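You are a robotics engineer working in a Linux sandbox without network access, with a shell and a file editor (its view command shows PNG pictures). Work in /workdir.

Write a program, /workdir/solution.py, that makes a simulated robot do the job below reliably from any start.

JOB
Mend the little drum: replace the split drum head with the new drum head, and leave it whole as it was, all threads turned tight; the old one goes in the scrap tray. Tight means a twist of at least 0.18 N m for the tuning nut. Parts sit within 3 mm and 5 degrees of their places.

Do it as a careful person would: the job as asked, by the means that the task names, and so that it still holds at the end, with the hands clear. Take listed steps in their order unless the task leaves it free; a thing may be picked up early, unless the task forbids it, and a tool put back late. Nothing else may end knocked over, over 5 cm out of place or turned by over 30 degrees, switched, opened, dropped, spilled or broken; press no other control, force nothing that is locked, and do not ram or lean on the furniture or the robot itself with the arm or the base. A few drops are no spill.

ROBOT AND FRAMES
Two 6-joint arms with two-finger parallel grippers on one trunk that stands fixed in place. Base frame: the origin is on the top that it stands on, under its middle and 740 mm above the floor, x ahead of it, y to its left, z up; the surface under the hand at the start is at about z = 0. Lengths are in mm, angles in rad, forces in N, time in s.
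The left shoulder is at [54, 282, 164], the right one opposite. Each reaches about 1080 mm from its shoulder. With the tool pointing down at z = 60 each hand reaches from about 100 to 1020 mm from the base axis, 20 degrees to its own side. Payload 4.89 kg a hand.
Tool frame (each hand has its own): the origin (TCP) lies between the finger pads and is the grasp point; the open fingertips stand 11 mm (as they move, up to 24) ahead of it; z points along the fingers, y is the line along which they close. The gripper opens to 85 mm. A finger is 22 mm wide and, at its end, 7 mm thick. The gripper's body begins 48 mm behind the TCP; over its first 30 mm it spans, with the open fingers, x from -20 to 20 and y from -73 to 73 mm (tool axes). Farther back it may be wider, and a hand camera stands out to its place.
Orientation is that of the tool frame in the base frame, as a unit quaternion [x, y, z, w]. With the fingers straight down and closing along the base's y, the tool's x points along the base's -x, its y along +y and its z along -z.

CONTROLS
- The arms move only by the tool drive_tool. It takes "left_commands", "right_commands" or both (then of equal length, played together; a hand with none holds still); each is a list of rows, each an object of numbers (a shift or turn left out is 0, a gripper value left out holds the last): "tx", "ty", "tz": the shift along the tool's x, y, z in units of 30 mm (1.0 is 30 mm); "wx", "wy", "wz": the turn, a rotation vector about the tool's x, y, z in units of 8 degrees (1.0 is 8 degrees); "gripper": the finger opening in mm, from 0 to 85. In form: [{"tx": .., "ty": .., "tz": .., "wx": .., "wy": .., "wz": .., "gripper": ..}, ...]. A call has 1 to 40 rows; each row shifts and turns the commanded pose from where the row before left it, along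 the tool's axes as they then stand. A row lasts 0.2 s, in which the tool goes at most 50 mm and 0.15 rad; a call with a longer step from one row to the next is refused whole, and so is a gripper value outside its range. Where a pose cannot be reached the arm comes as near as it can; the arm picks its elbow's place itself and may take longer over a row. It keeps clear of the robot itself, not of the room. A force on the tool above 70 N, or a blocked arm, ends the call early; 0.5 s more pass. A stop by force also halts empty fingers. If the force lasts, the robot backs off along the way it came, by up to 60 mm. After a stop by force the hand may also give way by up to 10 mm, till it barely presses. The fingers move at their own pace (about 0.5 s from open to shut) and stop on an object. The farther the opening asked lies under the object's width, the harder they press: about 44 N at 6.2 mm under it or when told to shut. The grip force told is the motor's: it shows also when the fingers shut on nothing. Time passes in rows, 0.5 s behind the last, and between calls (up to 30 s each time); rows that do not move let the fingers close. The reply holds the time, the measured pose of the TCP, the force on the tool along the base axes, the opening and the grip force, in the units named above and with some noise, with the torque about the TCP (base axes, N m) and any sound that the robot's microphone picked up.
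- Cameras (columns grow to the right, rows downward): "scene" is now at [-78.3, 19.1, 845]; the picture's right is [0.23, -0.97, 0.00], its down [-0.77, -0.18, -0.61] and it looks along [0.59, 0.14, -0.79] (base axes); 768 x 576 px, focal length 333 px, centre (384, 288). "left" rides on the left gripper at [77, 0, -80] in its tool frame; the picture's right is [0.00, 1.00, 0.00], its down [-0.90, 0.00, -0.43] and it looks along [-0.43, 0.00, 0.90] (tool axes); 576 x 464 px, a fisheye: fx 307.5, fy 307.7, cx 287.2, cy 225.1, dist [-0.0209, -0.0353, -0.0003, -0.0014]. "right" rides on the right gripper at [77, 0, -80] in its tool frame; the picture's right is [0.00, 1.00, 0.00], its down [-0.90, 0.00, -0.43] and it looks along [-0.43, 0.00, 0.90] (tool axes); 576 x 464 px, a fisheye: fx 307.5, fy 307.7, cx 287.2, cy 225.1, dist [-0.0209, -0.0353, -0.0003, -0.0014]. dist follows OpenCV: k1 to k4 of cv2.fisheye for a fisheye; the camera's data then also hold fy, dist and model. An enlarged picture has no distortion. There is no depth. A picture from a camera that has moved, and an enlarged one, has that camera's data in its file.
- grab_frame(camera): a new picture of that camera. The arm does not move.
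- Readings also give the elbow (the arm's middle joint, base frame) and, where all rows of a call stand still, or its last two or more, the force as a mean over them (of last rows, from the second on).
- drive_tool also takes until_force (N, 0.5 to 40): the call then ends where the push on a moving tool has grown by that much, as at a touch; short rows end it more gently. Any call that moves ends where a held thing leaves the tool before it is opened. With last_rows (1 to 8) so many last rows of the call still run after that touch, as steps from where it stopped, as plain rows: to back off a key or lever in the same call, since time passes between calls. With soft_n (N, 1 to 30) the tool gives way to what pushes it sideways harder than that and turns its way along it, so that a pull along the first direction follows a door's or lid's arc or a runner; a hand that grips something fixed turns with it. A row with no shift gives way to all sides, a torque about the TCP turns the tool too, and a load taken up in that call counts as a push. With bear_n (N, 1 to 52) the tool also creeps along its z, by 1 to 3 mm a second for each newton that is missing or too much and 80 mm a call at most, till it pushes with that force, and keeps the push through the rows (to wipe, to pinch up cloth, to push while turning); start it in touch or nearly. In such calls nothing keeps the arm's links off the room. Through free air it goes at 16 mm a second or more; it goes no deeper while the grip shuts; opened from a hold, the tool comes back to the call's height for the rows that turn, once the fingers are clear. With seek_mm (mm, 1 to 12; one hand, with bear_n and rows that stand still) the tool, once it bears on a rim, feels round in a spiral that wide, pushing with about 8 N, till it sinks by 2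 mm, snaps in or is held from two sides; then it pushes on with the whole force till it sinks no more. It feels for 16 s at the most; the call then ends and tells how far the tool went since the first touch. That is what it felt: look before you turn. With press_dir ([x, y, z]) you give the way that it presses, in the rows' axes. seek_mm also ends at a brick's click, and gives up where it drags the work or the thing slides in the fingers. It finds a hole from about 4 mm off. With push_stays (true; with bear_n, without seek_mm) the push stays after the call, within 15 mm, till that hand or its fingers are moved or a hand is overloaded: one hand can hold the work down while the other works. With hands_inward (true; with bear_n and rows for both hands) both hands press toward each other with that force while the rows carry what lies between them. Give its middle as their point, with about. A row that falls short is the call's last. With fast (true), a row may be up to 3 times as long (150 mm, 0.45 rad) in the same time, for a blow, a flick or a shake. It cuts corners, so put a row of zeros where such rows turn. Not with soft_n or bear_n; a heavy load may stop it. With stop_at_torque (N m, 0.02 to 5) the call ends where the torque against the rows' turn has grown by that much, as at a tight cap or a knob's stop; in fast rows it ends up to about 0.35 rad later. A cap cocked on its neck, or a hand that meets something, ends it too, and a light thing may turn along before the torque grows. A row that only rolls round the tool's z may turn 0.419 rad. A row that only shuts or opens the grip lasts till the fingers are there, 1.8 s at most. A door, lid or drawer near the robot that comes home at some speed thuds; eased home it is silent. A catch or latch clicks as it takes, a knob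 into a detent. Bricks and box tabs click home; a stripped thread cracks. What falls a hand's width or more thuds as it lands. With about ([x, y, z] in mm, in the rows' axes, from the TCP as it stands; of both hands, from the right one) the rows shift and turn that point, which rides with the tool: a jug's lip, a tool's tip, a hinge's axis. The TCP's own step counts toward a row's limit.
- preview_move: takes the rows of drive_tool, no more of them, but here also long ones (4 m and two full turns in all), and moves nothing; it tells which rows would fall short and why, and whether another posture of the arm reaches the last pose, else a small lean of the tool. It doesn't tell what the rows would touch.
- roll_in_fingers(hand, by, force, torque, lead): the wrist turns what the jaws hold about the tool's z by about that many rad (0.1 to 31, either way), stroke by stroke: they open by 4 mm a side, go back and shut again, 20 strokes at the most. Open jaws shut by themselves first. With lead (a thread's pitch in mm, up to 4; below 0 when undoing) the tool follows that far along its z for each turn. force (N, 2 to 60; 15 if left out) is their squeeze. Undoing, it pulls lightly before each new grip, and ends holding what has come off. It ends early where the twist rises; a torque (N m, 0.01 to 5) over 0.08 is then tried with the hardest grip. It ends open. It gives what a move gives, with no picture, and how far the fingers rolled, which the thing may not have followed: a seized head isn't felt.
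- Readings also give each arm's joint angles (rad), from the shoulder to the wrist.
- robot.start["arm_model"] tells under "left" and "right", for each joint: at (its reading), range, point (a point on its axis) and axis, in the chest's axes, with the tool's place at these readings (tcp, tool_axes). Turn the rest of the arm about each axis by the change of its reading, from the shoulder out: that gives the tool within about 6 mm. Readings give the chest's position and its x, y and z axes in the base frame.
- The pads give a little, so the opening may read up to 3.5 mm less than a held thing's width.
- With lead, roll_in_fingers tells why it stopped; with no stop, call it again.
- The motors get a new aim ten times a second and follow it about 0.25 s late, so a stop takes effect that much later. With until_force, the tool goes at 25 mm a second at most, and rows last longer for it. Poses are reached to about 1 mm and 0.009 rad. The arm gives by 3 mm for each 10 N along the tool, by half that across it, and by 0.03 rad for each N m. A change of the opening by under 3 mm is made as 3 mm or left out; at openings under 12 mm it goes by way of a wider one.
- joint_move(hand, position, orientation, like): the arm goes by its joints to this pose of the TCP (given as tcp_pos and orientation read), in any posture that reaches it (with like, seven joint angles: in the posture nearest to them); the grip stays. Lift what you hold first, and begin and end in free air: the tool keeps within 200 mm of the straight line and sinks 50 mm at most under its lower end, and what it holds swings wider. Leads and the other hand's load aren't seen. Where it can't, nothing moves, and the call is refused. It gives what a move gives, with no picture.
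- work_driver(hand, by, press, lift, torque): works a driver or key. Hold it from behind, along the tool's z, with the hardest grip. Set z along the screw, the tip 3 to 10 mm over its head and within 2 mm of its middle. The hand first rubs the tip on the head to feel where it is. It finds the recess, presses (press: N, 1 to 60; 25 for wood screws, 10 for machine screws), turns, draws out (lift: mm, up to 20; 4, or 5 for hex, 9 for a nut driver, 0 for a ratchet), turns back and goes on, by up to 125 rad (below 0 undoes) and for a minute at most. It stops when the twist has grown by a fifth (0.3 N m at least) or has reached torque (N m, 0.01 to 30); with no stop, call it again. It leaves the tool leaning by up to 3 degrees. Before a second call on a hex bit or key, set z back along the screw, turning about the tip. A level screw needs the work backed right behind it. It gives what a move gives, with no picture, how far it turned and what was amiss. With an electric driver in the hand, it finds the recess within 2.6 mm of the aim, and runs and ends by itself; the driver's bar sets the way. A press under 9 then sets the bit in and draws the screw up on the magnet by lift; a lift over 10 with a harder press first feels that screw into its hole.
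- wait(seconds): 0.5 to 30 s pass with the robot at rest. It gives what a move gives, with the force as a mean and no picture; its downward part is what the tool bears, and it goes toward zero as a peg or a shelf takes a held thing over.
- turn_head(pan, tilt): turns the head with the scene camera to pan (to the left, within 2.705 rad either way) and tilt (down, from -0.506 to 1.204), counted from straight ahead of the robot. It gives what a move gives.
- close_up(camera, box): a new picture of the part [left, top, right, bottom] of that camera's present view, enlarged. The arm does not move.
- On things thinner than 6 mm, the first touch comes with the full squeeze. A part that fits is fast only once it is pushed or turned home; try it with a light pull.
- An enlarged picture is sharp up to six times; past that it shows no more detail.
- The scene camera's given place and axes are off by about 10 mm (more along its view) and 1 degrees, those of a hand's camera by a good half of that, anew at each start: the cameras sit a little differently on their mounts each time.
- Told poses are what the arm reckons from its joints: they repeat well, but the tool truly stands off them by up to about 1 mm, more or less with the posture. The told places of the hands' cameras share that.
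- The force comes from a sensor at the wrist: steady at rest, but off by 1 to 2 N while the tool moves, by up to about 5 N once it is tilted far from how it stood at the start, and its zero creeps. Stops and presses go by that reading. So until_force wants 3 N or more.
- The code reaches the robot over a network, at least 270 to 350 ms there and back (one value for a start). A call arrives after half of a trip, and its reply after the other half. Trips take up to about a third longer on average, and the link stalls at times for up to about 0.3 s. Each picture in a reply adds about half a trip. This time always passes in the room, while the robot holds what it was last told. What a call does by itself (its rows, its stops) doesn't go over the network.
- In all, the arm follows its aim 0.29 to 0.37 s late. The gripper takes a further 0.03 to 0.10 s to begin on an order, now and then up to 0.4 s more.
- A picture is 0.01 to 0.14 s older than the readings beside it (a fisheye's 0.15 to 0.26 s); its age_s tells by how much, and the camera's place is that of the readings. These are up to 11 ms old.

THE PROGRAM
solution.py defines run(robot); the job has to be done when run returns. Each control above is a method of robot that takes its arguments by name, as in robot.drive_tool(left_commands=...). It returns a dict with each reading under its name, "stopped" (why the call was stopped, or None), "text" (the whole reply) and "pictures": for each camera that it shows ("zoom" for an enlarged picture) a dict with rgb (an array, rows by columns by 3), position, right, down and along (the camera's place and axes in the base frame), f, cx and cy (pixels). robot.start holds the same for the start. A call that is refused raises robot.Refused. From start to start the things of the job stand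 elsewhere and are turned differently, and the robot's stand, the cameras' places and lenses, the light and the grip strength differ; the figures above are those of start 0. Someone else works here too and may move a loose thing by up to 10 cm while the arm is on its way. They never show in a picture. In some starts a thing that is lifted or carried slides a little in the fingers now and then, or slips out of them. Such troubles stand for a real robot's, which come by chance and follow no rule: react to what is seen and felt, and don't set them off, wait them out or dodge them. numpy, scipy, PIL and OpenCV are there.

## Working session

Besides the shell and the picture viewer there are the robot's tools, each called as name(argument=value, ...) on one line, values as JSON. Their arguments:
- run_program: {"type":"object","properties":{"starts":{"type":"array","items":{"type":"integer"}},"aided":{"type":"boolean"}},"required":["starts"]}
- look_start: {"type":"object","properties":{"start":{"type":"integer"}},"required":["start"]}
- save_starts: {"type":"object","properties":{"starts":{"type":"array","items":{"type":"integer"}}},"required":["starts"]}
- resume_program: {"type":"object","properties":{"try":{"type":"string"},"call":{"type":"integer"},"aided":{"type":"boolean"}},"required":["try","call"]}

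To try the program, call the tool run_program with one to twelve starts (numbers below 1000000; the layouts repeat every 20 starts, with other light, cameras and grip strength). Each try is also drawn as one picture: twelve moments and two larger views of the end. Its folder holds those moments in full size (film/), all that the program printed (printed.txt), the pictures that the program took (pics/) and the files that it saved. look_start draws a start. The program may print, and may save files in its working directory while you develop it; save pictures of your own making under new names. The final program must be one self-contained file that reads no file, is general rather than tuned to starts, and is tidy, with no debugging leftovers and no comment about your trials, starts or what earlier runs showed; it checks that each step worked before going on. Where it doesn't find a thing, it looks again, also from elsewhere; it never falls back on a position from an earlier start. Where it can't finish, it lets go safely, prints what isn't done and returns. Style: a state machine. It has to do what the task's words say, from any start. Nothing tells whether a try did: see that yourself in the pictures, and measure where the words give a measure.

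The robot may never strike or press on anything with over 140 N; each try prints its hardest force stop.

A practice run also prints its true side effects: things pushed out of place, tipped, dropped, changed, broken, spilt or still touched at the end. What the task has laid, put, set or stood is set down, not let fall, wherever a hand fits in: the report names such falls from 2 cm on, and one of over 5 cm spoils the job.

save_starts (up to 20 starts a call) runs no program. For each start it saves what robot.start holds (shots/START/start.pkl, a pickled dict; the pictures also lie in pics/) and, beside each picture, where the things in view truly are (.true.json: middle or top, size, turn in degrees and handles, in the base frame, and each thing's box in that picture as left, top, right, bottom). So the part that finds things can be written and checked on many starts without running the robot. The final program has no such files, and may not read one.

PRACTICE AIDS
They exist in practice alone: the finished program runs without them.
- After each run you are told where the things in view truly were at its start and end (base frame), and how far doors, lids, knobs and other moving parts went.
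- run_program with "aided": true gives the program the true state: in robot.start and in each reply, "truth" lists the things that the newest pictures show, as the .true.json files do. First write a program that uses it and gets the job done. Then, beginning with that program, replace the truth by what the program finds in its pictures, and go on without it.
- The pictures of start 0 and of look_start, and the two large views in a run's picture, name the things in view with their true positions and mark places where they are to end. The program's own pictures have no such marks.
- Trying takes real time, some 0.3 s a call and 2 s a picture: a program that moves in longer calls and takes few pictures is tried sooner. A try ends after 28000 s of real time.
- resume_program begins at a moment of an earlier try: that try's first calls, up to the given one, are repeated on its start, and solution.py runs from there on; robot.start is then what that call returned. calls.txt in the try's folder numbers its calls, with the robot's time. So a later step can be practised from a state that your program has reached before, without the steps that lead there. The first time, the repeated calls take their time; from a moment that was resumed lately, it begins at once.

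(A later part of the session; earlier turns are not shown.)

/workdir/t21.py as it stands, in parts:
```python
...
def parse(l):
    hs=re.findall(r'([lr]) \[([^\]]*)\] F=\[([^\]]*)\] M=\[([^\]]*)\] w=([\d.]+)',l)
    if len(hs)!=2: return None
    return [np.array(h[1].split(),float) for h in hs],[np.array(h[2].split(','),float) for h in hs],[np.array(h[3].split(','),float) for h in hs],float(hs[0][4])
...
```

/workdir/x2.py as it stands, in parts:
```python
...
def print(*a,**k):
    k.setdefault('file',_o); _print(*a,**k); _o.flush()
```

run_program(starts=[220,342,463,584,606,727,849,970,1091,2003,3008,4014])

```text
start 220: the program ran to its end; ended at 1140 s after 573 calls; force stops 0; side effects: none; picture: runs/043_start220/film.png
truly, at the start (base frame, mm): drum shell middle [397.0, 55.0, 58.0], turned -74.0 degrees; new drum head middle [251.0, 324.0, 37.0], turned 164.0 degrees; drum hoop middle [398.0, 56.0, 106.0], turned -74.0 degrees; tuning nut middle [486.0, 81.0, 113.0], turned -74.0 degrees; tuning nut middle [310.0, 125.0, 113.0], turned -74.0 degrees; tuning nut middle [359.0, -50.0, 113.0], turned -74.0 degrees; split drum head middle [385.0, 52.0, 95.0], turned -74.0 degrees; scrap top [400.0, -230.0, 4.0], turned -90.0 degrees; stock box middle [760.0, 450.0, 28.0], turned -89.0 degrees; drum leaflet middle [657.0, 150.0, 133.0], turned -95.0 degrees; scrap tray middle [400.0, -230.0, 15.0], turned -90.0 degrees; pencil middle [775.0, 630.0, 3.0], turned -70.0 degrees; single sleeve middle [688.0, -452.0, 10.0], turned -89.0 degrees; single sleeve middle [693.0, -447.0, 6.0], turned -89.0 degrees; single sleeve middle [693.0, -454.0, 2.0], turned -93.0 degrees
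truly, at the end (base frame, mm): drum shell middle [397.0, 58.0, 58.0], turned -76.0 degrees; new drum head middle [384.0, 55.0, 95.0], turned -161.0 degrees; drum hoop middle [398.0, 59.0, 106.0], turned -76.0 degrees; tuning nut middle [487.0, 80.0, 113.0], turned 150.0 degrees; tuning nut middle [312.0, 131.0, 113.0], turned 155.0 degrees; tuning nut middle [355.0, -46.0, 113.0], turned -171.0 degrees; split drum head middle [402.0, -227.0, 11.0], turned -135.0 degrees; scrap top [402.0, -227.0, 4.0], turned -90.0 degrees; round block middle [251.0, 324.0, 21.0], turned 164.0 degrees; drum leaflet middle [657.0, 150.0, 133.0], turned -95.0 degrees
The drum has its new head, its nuts are tight, and the split head is in the scrap tray.

start 342: the program ran to its end; ended at 1156 s after 549 calls; force stops 0; side effects: none; picture: runs/043_start342/film.png
truly, at the start (base frame, mm): drum shell middle [410.0, 26.0, 58.0], turned -111.0 degrees; new drum head middle [384.0, 277.0, 37.0], turned 169.0 degrees; drum hoop middle [411.0, 25.0, 106.0], turned -111.0 degrees; tuning nut middle [496.0, -8.0, 113.0], turned -111.0 degrees; tuning nut middle [383.0, 134.0, 113.0], turned -111.0 degrees; tuning nut middle [316.0, -35.0, 113.0], turned -111.0 degrees; split drum head middle [398.0, 30.0, 95.0], turned -111.0 degrees; scrap top [350.0, -280.0, 4.0], turned -90.0 degrees; drum leaflet middle [665.0, -30.0, 133.0], turned -92.0 degrees; scrap tray middle [350.0, -280.0, 15.0], turned -90.0 degrees; stock box middle [710.0, 400.0, 28.0], turned -89.0 degrees; single sleeve middle [638.0, -502.0, 10.0], turned -89.0 degrees; single sleeve middle [642.0, -497.0, 6.0], turned -89.0 degrees; single sleeve middle [643.0, -504.0, 2.0], turned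 -93.0 degrees
truly, at the end (base frame, mm): drum shell middle [409.0, 29.0, 58.0], turned -113.0 degrees; new drum head middle [398.0, 34.0, 95.0], turned 111.0 degrees; drum hoop middle [411.0, 28.0, 106.0], turned -113.0 degrees; tuning nut middle [494.0, -8.0, 113.0], turned 98.0 degrees; tuning nut middle [385.0, 138.0, 113.0], turned 118.0 degrees; tuning nut middle [314.0, -30.0, 113.0], turned 145.0 degrees; split drum head middle [352.0, -280.0, 11.0], turned -45.0 degrees; scrap top [352.0, -282.0, 4.0], turned -90.0 degrees; round block middle [384.0, 277.0, 21.0], turned 169.0 degrees; single sleeve middle [638.0, -502.0, 10.0], turned -89.0 degrees; single sleeve middle [642.0, -497.0, 6.0], turned -89.0 degrees; single sleeve middle [643.0, -504.0, 2.0], turned -93.0 degrees
The drum has its new head, its nuts are tight, and the split head is in the scrap tray.

start 463: the program ran to its end; ended at 1162 s after 575 calls; force stops 0; side effects: none; picture: runs/043_start463/film.png
truly, at the start (base frame, mm): drum shell middle [327.0, 164.0, 58.0], turned -57.0 degrees; new drum head middle [306.0, 448.0, 37.0], turned 169.0 degrees; drum hoop middle [328.0, 165.0, 106.0], turned -57.0 degrees; tuning nut middle [405.0, 214.0, 113.0], turned -57.0 degrees; tuning nut middle [223.0, 206.0, 113.0], turned -57.0 degrees; tuning nut middle [321.0, 52.0, 113.0], turned -57.0 degrees; split drum head middle [316.0, 157.0, 95.0], turned -57.0 degrees; scrap top [350.0, -130.0, 4.0], turned -90.0 degrees; drum leaflet middle [634.0, 145.0, 133.0], turned -104.0 degrees; stock box middle [710.0, 550.0, 28.0], turned -89.0 degrees; scrap tray middle [350.0, -130.0, 15.0], turned -90.0 degrees
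truly, at the end (base frame, mm): drum shell middle [326.0, 163.0, 58.0], turned -57.0 degrees; new drum head middle [315.0, 156.0, 95.0], turned -170.0 degrees; drum hoop middle [327.0, 163.0, 106.0], turned -58.0 degrees; tuning nut middle [404.0, 213.0, 113.0], turned 75.0 degrees; tuning nut middle [222.0, 204.0, 113.0], turned 78.0 degrees; tuning nut middle [321.0, 51.0, 113.0], turned -164.0 degrees; split drum head middle [350.0, -130.0, 11.0], turned -75.0 degrees; scrap top [350.0, -130.0, 4.0], turned -90.0 degrees; round block middle [306.0, 448.0, 21.0], turned 169.0 degrees; drum leaflet middle [634.0, 145.0, 133.0], turned -104.0 degrees
The drum has its new head, its nuts are tight, and the split head is in the scrap tray.

start 584: the program ran to its end; ended at 1385 s after 723 calls; force stops 0; side effects: none; picture: runs/043_start584/film.png
truly, at the start (base frame, mm): drum shell middle [220.0, 114.0, 58.0], turned -123.0 degrees; new drum head middle [411.0, 392.0, 37.0], turned 167.0 degrees; drum hoop middle [221.0, 113.0, 106.0], turned -123.0 degrees; tuning nut middle [297.0, 63.0, 113.0], turned -123.0 degrees; tuning nut middle [215.0, 225.0, 113.0], turned -123.0 degrees; tuning nut middle [116.0, 73.0, 113.0], turned -123.0 degrees; split drum head middle [209.0, 121.0, 95.0], turned -123.0 degrees; scrap top [350.0, -180.0, 4.0], turned -90.0 degrees; drum leaflet middle [662.0, 70.0, 133.0], turned -95.0 degrees; stock box middle [710.0, 500.0, 28.0], turned -89.0 degrees; pencil middle [725.0, 680.0, 3.0], turned -70.0 degrees; scrap tray middle [350.0, -180.0, 15.0], turned -90.0 degrees
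truly, at the end (base frame, mm): drum shell middle [222.0, 114.0, 58.0], turned -124.0 degrees; new drum head middle [212.0, 121.0, 95.0], turned -166.0 degrees; drum hoop middle [224.0, 114.0, 106.0], turned -124.0 degrees; tuning nut middle [299.0, 63.0, 113.0], turned 90.0 degrees; tuning nut middle [218.0, 226.0, 113.0], turned -104.0 degrees; tuning nut middle [117.0, 75.0, 113.0], turned 128.0 degrees; split drum head middle [352.0, -181.0, 11.0], turned -105.0 degrees; scrap top [351.0, -181.0, 4.0], turned -90.0 degrees; round block middle [411.0, 392.0, 21.0], turned 167.0 degrees; single sleeve middle [638.0, -402.0, 10.0], turned -89.0 degrees; single sleeve middle [643.0, -397.0, 6.0], turned -89.0 degrees
Setback while taking the tuning nuts off: the left hand was stopped on its way: stopped in row 18 (left hand): the held thing left the tool; the commanded pose is now the measured one.
Setback while taking the tuning nuts off: the fingers closed on no nut.
The drum has its new head, its nuts are tight, and the split head is in the scrap tray.

start 606: the program ran to its end; ended at 1239 s after 626 calls; force stops 0; side effects: none; picture: runs/043_start606/film.png
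truly, at the start (base frame, mm): drum shell middle [416.0, 113.0, 58.0], turned -122.0 degrees; new drum head middle [279.0, 392.0, 37.0], turned -149.0 degrees; drum hoop middle [417.0, 112.0, 106.0], turned -122.0 degrees; tuning nut middle [495.0, 64.0, 113.0], turned -122.0 degrees; tuning nut middle [409.0, 224.0, 113.0], turned -122.0 degrees; tuning nut middle [313.0, 70.0, 113.0], turned -122.0 degrees; split drum head middle [406.0, 119.0, 95.0], turned -122.0 degrees; scrap top [400.0, -180.0, 4.0], turned -90.0 degrees; stock box middle [760.0, 500.0, 28.0], turned -89.0 degrees; scrap tray middle [400.0, -180.0, 15.0], turned -90.0 degrees; drum leaflet middle [710.0, 16.0, 133.0], turned -95.0 degrees
truly, at the end (base frame, mm): drum shell middle [416.0, 111.0, 58.0], turned -120.0 degrees; new drum head middle [405.0, 117.0, 95.0], turned -178.0 degrees; drum hoop middle [417.0, 110.0, 106.0], turned -120.0 degrees; tuning nut middle [496.0, 65.0, 113.0], turned 104.0 degrees; tuning nut middle [404.0, 222.0, 113.0], turned 37.0 degrees; tuning nut middle [315.0, 64.0, 113.0], turned 154.0 degrees; split drum head middle [403.0, -181.0, 11.0], turned 164.0 degrees; scrap top [402.0, -179.0, 4.0], turned -90.0 degrees; round block middle [279.0, 392.0, 21.0], turned -149.0 degrees
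Setback while putting the tuning nuts back: the fingers closed on no nut.
The drum has its new head, its nuts are tight, and the split head is in the scrap tray.

start 727: the program ran to its end; ended at 1145 s after 594 calls; force stops 0; side effects: none; picture: runs/043_start727/film.png
truly, at the start (base frame, mm): drum shell middle [218.0, 57.0, 58.0], turned -114.0 degrees; new drum head middle [432.0, 346.0, 37.0], turned 174.0 degrees; drum hoop middle [219.0, 57.0, 106.0], turned -114.0 degrees; tuning nut middle [303.0, 19.0, 113.0], turned -114.0 degrees; tuning nut middle [196.0, 167.0, 113.0], turned -114.0 degrees; tuning nut middle [122.0, 1.0, 113.0], turned -114.0 degrees; split drum head middle [207.0, 62.0, 95.0], turned -114.0 degrees; scrap top [400.0, -230.0, 4.0], turned -90.0 degrees; scrap tray middle [400.0, -230.0, 15.0], turned -90.0 degrees; stock box middle [760.0, 450.0, 28.0], turned -89.0 degrees; drum leaflet middle [678.0, 118.0, 133.0], turned -96.0 degrees; pencil middle [775.0, 630.0, 3.0], turned -70.0 degrees; single sleeve middle [688.0, -452.0, 10.0], turned -89.0 degrees; single sleeve middle [693.0, -447.0, 6.0], turned -89.0 degrees
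truly, at the end (base frame, mm): drum shell middle [218.0, 55.0, 58.0], turned -118.0 degrees; new drum head middle [207.0, 60.0, 95.0], turned 146.0 degrees; drum hoop middle [219.0, 54.0, 106.0], turned -117.0 degrees; tuning nut middle [300.0, 12.0, 113.0], turned 130.0 degrees; tuning nut middle [203.0, 166.0, 113.0], turned 106.0 degrees; tuning nut middle [118.0, 5.0, 113.0], turned 125.0 degrees; split drum head middle [401.0, -232.0, 11.0], turned -135.0 degrees; scrap top [400.0, -230.0, 4.0], turned -90.0 degrees; round block middle [432.0, 346.0, 21.0], turned 174.0 degrees; drum leaflet middle [678.0, 118.0, 133.0], turned -96.0 degrees
The drum has its new head, its nuts are tight, and the split head is in the scrap tray.

start 849: the program ran to its end; ended at 1101 s after 548 calls; force stops 0; side effects: none; picture: runs/043_start849/film.png
truly, at the start (base frame, mm): drum shell middle [493.0, 84.0, 58.0], turned -95.0 degrees; new drum head middle [409.0, 329.0, 37.0], turned -167.0 degrees; drum hoop middle [494.0, 84.0, 106.0], turned -95.0 degrees; tuning nut middle [585.0, 75.0, 113.0], turned -95.0 degrees; tuning nut middle [436.0, 180.0, 113.0], turned -95.0 degrees; tuning nut middle [420.0, -1.0, 113.0], turned -95.0 degrees; split drum head middle [480.0, 85.0, 95.0], turned -95.0 degrees; scrap top [400.0, -230.0, 4.0], turned -90.0 degrees; stock box middle [760.0, 450.0, 28.0], turned -89.0 degrees; drum leaflet middle [723.0, 10.0, 133.0], turned -89.0 degrees; scrap tray middle [400.0, -230.0, 15.0], turned -90.0 degrees
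truly, at the end (base frame, mm): drum shell middle [492.0, 87.0, 58.0], turned -99.0 degrees; new drum head middle [479.0, 89.0, 95.0], turned -164.0 degrees; drum hoop middle [493.0, 87.0, 106.0], turned -99.0 degrees; tuning nut middle [584.0, 72.0, 113.0], turned 124.0 degrees; tuning nut middle [442.0, 187.0, 113.0], turned 127.0 degrees; tuning nut middle [414.0, 7.0, 113.0], turned 150.0 degrees; split drum head middle [401.0, -230.0, 11.0], turned -135.0 degrees; scrap top [400.0, -230.0, 4.0], turned -90.0 degrees; round block middle [409.0, 329.0, 21.0], turned -167.0 degrees
The drum has its new head, its nuts are tight, and the split head is in the scrap tray.

start 970: the program ran to its end; ended at 1232 s after 629 calls; force stops 0; side effects: none; picture: runs/043_start970/film.png
truly, at the start (base frame, mm): drum shell middle [398.0, 129.0, 58.0], turned -81.0 degrees; new drum head middle [356.0, 393.0, 37.0], turned -150.0 degrees; drum hoop middle [399.0, 129.0, 106.0], turned -81.0 degrees; tuning nut middle [489.0, 142.0, 113.0], turned -81.0 degrees; tuning nut middle [320.0, 209.0, 113.0], turned -81.0 degrees; tuning nut middle [347.0, 29.0, 113.0], turned -81.0 degrees; split drum head middle [386.0, 127.0, 95.0], turned -81.0 degrees; scrap top [350.0, -180.0, 4.0], turned -90.0 degrees; stock box middle [710.0, 500.0, 28.0], turned -89.0 degrees; drum leaflet middle [659.0, 198.0, 133.0], turned -97.0 degrees; scrap tray middle [350.0, -180.0, 15.0], turned -90.0 degrees; pencil middle [725.0, 680.0, 3.0], turned -70.0 degrees
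truly, at the end (base frame, mm): drum shell middle [397.0, 128.0, 58.0], turned -79.0 degrees; new drum head middle [384.0, 126.0, 95.0], turned -104.0 degrees; drum hoop middle [398.0, 128.0, 106.0], turned -79.0 degrees; tuning nut middle [488.0, 146.0, 113.0], turned 157.0 degrees; tuning nut middle [316.0, 206.0, 113.0], turned 126.0 degrees; tuning nut middle [350.0, 27.0, 113.0], turned 154.0 degrees; split drum head middle [351.0, -182.0, 11.0], turned -45.0 degrees; scrap top [350.0, -181.0, 4.0], turned -90.0 degrees; round block middle [356.0, 393.0, 21.0], turned -150.0 degrees; drum leaflet middle [659.0, 198.0, 133.0], turned -97.0 degrees; single sleeve middle [638.0, -402.0, 10.0], turned -89.0 degrees; single sleeve middle [643.0, -397.0, 6.0], turned -89.0 degrees; single sleeve middle [643.0, -404.0, 2.0], turned -93.0 degrees
Setback while putting the tuning nuts back: the fingers closed on no nut.
The drum has its new head, its nuts are tight, and the split head is in the scrap tray.

start 1091: the program ran to its end; ended at 1144 s after 580 calls; force stops 0; side effects: none; picture: runs/043_start1091/film.png
truly, at the start (base frame, mm): drum shell middle [184.0, 60.0, 58.0], turned -102.0 degrees; new drum head middle [323.0, 338.0, 37.0], turned -173.0 degrees; drum hoop middle [185.0, 60.0, 106.0], turned -102.0 degrees; tuning nut middle [275.0, 41.0, 113.0], turned -102.0 degrees; tuning nut middle [139.0, 162.0, 113.0], turned -102.0 degrees; tuning nut middle [102.0, -16.0, 113.0], turned -102.0 degrees; split drum head middle [172.0, 63.0, 95.0], turned -102.0 degrees; scrap top [400.0, -230.0, 4.0], turned -90.0 degrees; scrap tray middle [400.0, -230.0, 15.0], turned -90.0 degrees; drum leaflet middle [674.0, 125.0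, 133.0], turned -99.0 degrees; single sleeve middle [688.0, -452.0, 10.0], turned -89.0 degrees; single sleeve middle [693.0, -447.0, 6.0], turned -89.0 degrees; single sleeve middle [693.0, -454.0, 2.0], turned -93.0 degrees
truly, at the end (base frame, mm): drum shell middle [186.0, 63.0, 58.0], turned -102.0 degrees; new drum head middle [174.0, 66.0, 95.0], turned -172.0 degrees; drum hoop middle [187.0, 64.0, 106.0], turned -102.0 degrees; tuning nut middle [276.0, 44.0, 113.0], turned 134.0 degrees; tuning nut middle [141.0, 166.0, 113.0], turned 142.0 degrees; tuning nut middle [103.0, -12.0, 113.0], turned 165.0 degrees; split drum head middle [401.0, -230.0, 11.0], turned -136.0 degrees; scrap top [400.0, -231.0, 4.0], turned -90.0 degrees; round block middle [323.0, 338.0, 21.0], turned -173.0 degrees; drum leaflet middle [674.0, 125.0, 133.0], turned -99.0 degrees
The drum has its new head, its nuts are tight, and the split head is in the scrap tray.

start 2003: the program ran to its end; ended at 1239 s after 614 calls; force stops 0; side effects: none; picture: runs/043_start2003/film.png
truly, at the start (base frame, mm): drum shell middle [327.0, 164.0, 58.0], turned -57.0 degrees; new drum head middle [306.0, 448.0, 37.0], turned 169.0 degrees; drum hoop middle [328.0, 165.0, 106.0], turned -57.0 degrees; tuning nut middle [405.0, 214.0, 113.0], turned -57.0 degrees; tuning nut middle [223.0, 206.0, 113.0], turned -57.0 degrees; tuning nut middle [321.0, 52.0, 113.0], turned -57.0 degrees; split drum head middle [316.0, 157.0, 95.0], turned -57.0 degrees; scrap top [350.0, -130.0, 4.0], turned -90.0 degrees; drum leaflet middle [634.0, 145.0, 133.0], turned -104.0 degrees; scrap tray middle [350.0, -130.0, 15.0], turned -90.0 degrees; single sleeve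 middle [638.0, -352.0, 10.0], turned -89.0 degrees; single sleeve middle [643.0, -347.0, 6.0], turned -89.0 degrees; single sleeve middle [643.0, -354.0, 2.0], turned -93.0 degrees; stock box middle [710.0, 550.0, 28.0], turned -89.0 degrees
truly, at the end (base frame, mm): drum shell middle [326.0, 164.0, 58.0], turned -59.0 degrees; new drum head middle [316.0, 158.0, 95.0], turned -171.0 degrees; drum hoop middle [328.0, 165.0, 106.0], turned -59.0 degrees; tuning nut middle [406.0, 211.0, 113.0], turned 97.0 degrees; tuning nut middle [224.0, 209.0, 113.0], turned -154.0 degrees; tuning nut middle [317.0, 52.0, 113.0], turned -167.0 degrees; split drum head middle [351.0, -130.0, 11.0], turned -75.0 degrees; scrap top [350.0, -130.0, 4.0], turned -90.0 degrees; round block middle [306.0, 448.0, 21.0], turned 169.0 degrees; drum leaflet middle [634.0, 145.0, 133.0], turned -104.0 degrees
Setback while putting the tuning nuts back: the fingers closed on no nut.
The drum has its new head, its nuts are tight, and the split head is in the scrap tray.

start 3008: the program ran to its end; ended at 1217 s after 678 calls; force stops 0; side effects: none; picture: runs/043_start3008/film.png
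truly, at the start (base frame, mm): drum shell middle [210.0, 116.0, 58.0], turned -69.0 degrees; new drum head middle [304.0, 391.0, 37.0], turned 180.0 degrees; drum hoop middle [211.0, 117.0, 106.0], turned -69.0 degrees; tuning nut middle [296.0, 150.0, 113.0], turned -69.0 degrees; tuning nut middle [116.0, 177.0, 113.0], turned -69.0 degrees; tuning nut middle [182.0, 8.0, 113.0], turned -69.0 degrees; split drum head middle [198.0, 112.0, 95.0], turned -69.0 degrees; scrap top [350.0, -180.0, 4.0], turned -90.0 degrees; drum leaflet middle [619.0, 117.0, 133.0], turned -78.0 degrees; stock box middle [710.0, 500.0, 28.0], turned -89.0 degrees; scrap tray middle [350.0, -180.0, 15.0], turned -90.0 degrees
truly, at the end (base frame, mm): drum shell middle [206.0, 117.0, 58.0], turned -65.0 degrees; new drum head middle [194.0, 111.0, 95.0], turned -155.0 degrees; drum hoop middle [207.0, 117.0, 106.0], turned -65.0 degrees; tuning nut middle [290.0, 156.0, 113.0], turned 150.0 degrees; tuning nut middle [108.0, 171.0, 113.0], turned 77.0 degrees; tuning nut middle [186.0, 7.0, 113.0], turned -178.0 degrees; split drum head middle [351.0, -181.0, 11.0], turned -45.0 degrees; scrap top [350.0, -180.0, 4.0], turned -90.0 degrees; round block middle [304.0, 391.0, 21.0], turned 180.0 degrees; drum leaflet middle [619.0, 117.0, 133.0], turned -78.0 degrees; single sleeve middle [638.0, -402.0, 10.0], turned -89.0 degrees; single sleeve middle [643.0, -397.0, 6.0], turned -89.0 degrees
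Setback while putting the tuning nuts back: the fingers closed on no nut.
The drum has its new head, its nuts are tight, and the split head is in the scrap tray.

start 4014: the program ran to its end; ended at 1206 s after 644 calls; force stops 0; side effects: none; picture: runs/043_start4014/film.png
truly, at the start (base frame, mm): drum shell middle [407.0, 165.0, 58.0], turned -77.0 degrees; new drum head middle [477.0, 410.0, 37.0], turned -176.0 degrees; drum hoop middle [408.0, 165.0, 106.0], turned -77.0 degrees; tuning nut middle [497.0, 186.0, 113.0], turned -77.0 degrees; tuning nut middle [323.0, 238.0, 113.0], turned -77.0 degrees; tuning nut middle [365.0, 61.0, 113.0], turned -77.0 degrees; split drum head middle [395.0, 162.0, 95.0], turned -77.0 degrees; scrap top [400.0, -130.0, 4.0], turned -90.0 degrees; drum leaflet middle [707.0, 138.0, 133.0], turned -90.0 degrees; scrap tray middle [400.0, -130.0, 15.0], turned -90.0 degrees; stock box middle [760.0, 550.0, 28.0], turned -89.0 degrees
truly, at the end (base frame, mm): drum shell middle [404.0, 164.0, 58.0], turned -72.0 degrees; new drum head middle [392.0, 161.0, 95.0], turned 179.0 degrees; drum hoop middle [405.0, 165.0, 106.0], turned -73.0 degrees; tuning nut middle [492.0, 192.0, 113.0], turned 165.0 degrees; tuning nut middle [315.0, 232.0, 113.0], turned 176.0 degrees; tuning nut middle [370.0, 58.0, 113.0], turned -108.0 degrees; split drum head middle [400.0, -131.0, 11.0], turned -136.0 degrees; scrap top [400.0, -130.0, 4.0], turned -90.0 degrees; round block middle [477.0, 410.0, 21.0], turned -176.0 degrees; drum leaflet middle [707.0, 138.0, 133.0], turned -90.0 degrees
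Setback while taking the tuning nuts off: the left hand was stopped on its way: stopped in row 20 (left hand): the held thing left the tool; the commanded pose is now the measured one.
Setback while taking the tuning nuts off: the left hand was stopped on its way: stopped in row 5 (left hand): the held thing left the tool; the commanded pose is now the measured one.
The drum has its new head, its nuts are tight, and the split head is in the scrap tray.
```

```bash
cd /workdir && md5sum solution.py runs/043_start4014/solution.py runs/041_start112/solution.py && grep -nE "open\(|pickle|truth|aided|import os|TODO|debug" solution.py; grep -n "print(" solution.py; python3 -c "import ast;ast.parse(open('solution.py').read());print('parses')"; echo drops: $(grep -l "left the tool\|slipped" runs/04[13]_*/printed.txt | wc -l) starts, $(cat runs/04[13]_*/printed.txt | grep -c "left the tool\|slipped") times; echo missed: $(grep -l "closed on no nut" runs/04[13]_*/printed.txt | wc -l); cat runs/04[13]_*/printed.txt | grep -c "^The drum has"
```

```text
b00c2195fff0ca548646e42348dbb336  solution.py
b00c2195fff0ca548646e42348dbb336  runs/043_start4014/solution.py
b00c2195fff0ca548646e42348dbb336  runs/041_start112/solution.py
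1659:                print(f'Setback while {self.STEPS[state]}: {setback}.')
1665:                    print('Not done: ' + '; '.join(self.STEPS[step] for step in steps[steps.index(state):]) + '.')
1668:        print('The drum has its new head, its nuts are tight, and the split head is in the scrap tray.')
parses
drops: 5 starts, 6 times
missed: 8
24
```

View /workdir/runs/043_start4014/film.png

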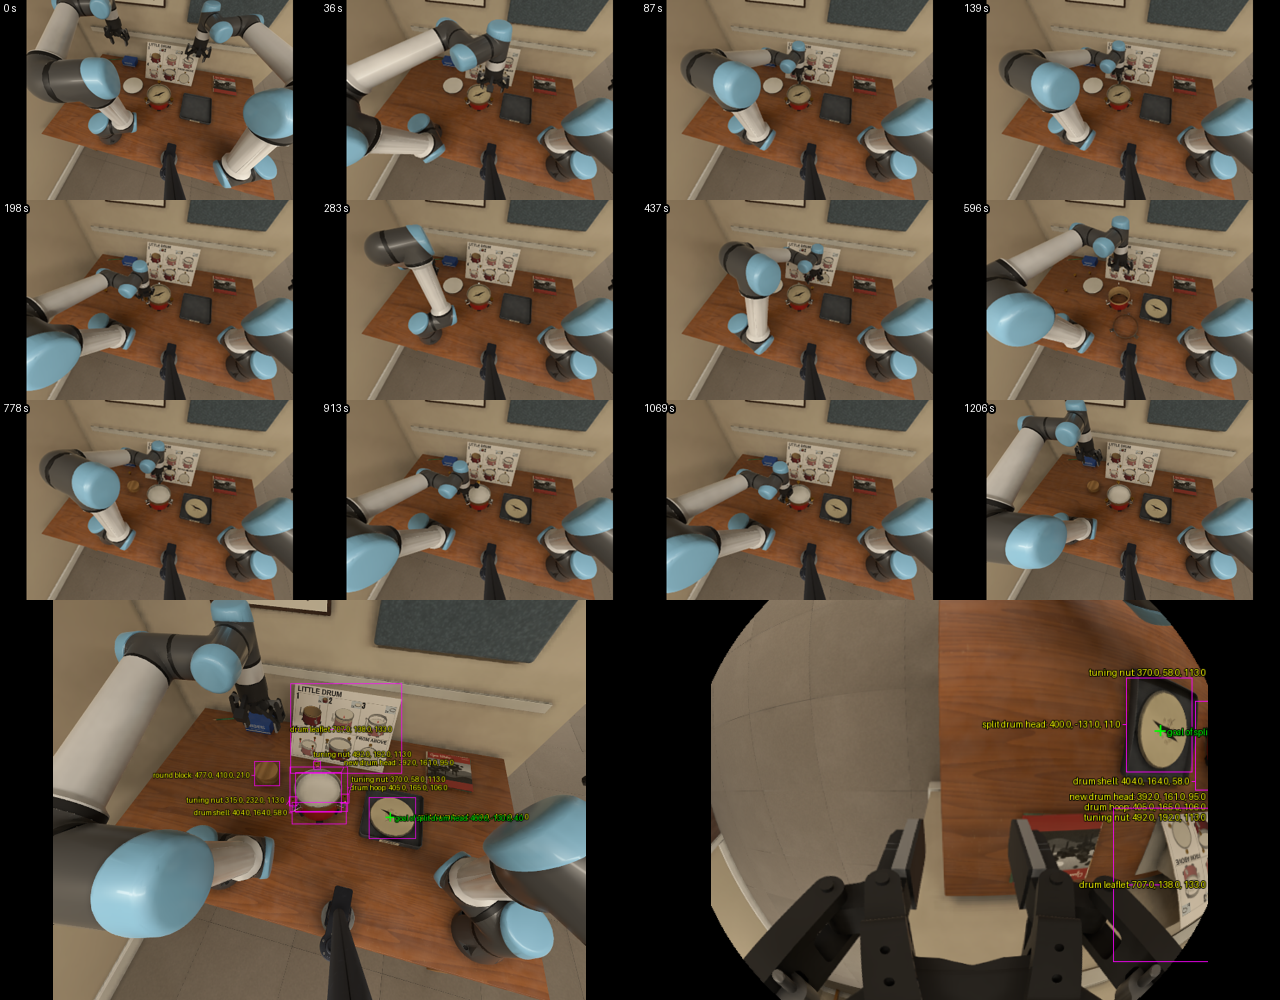

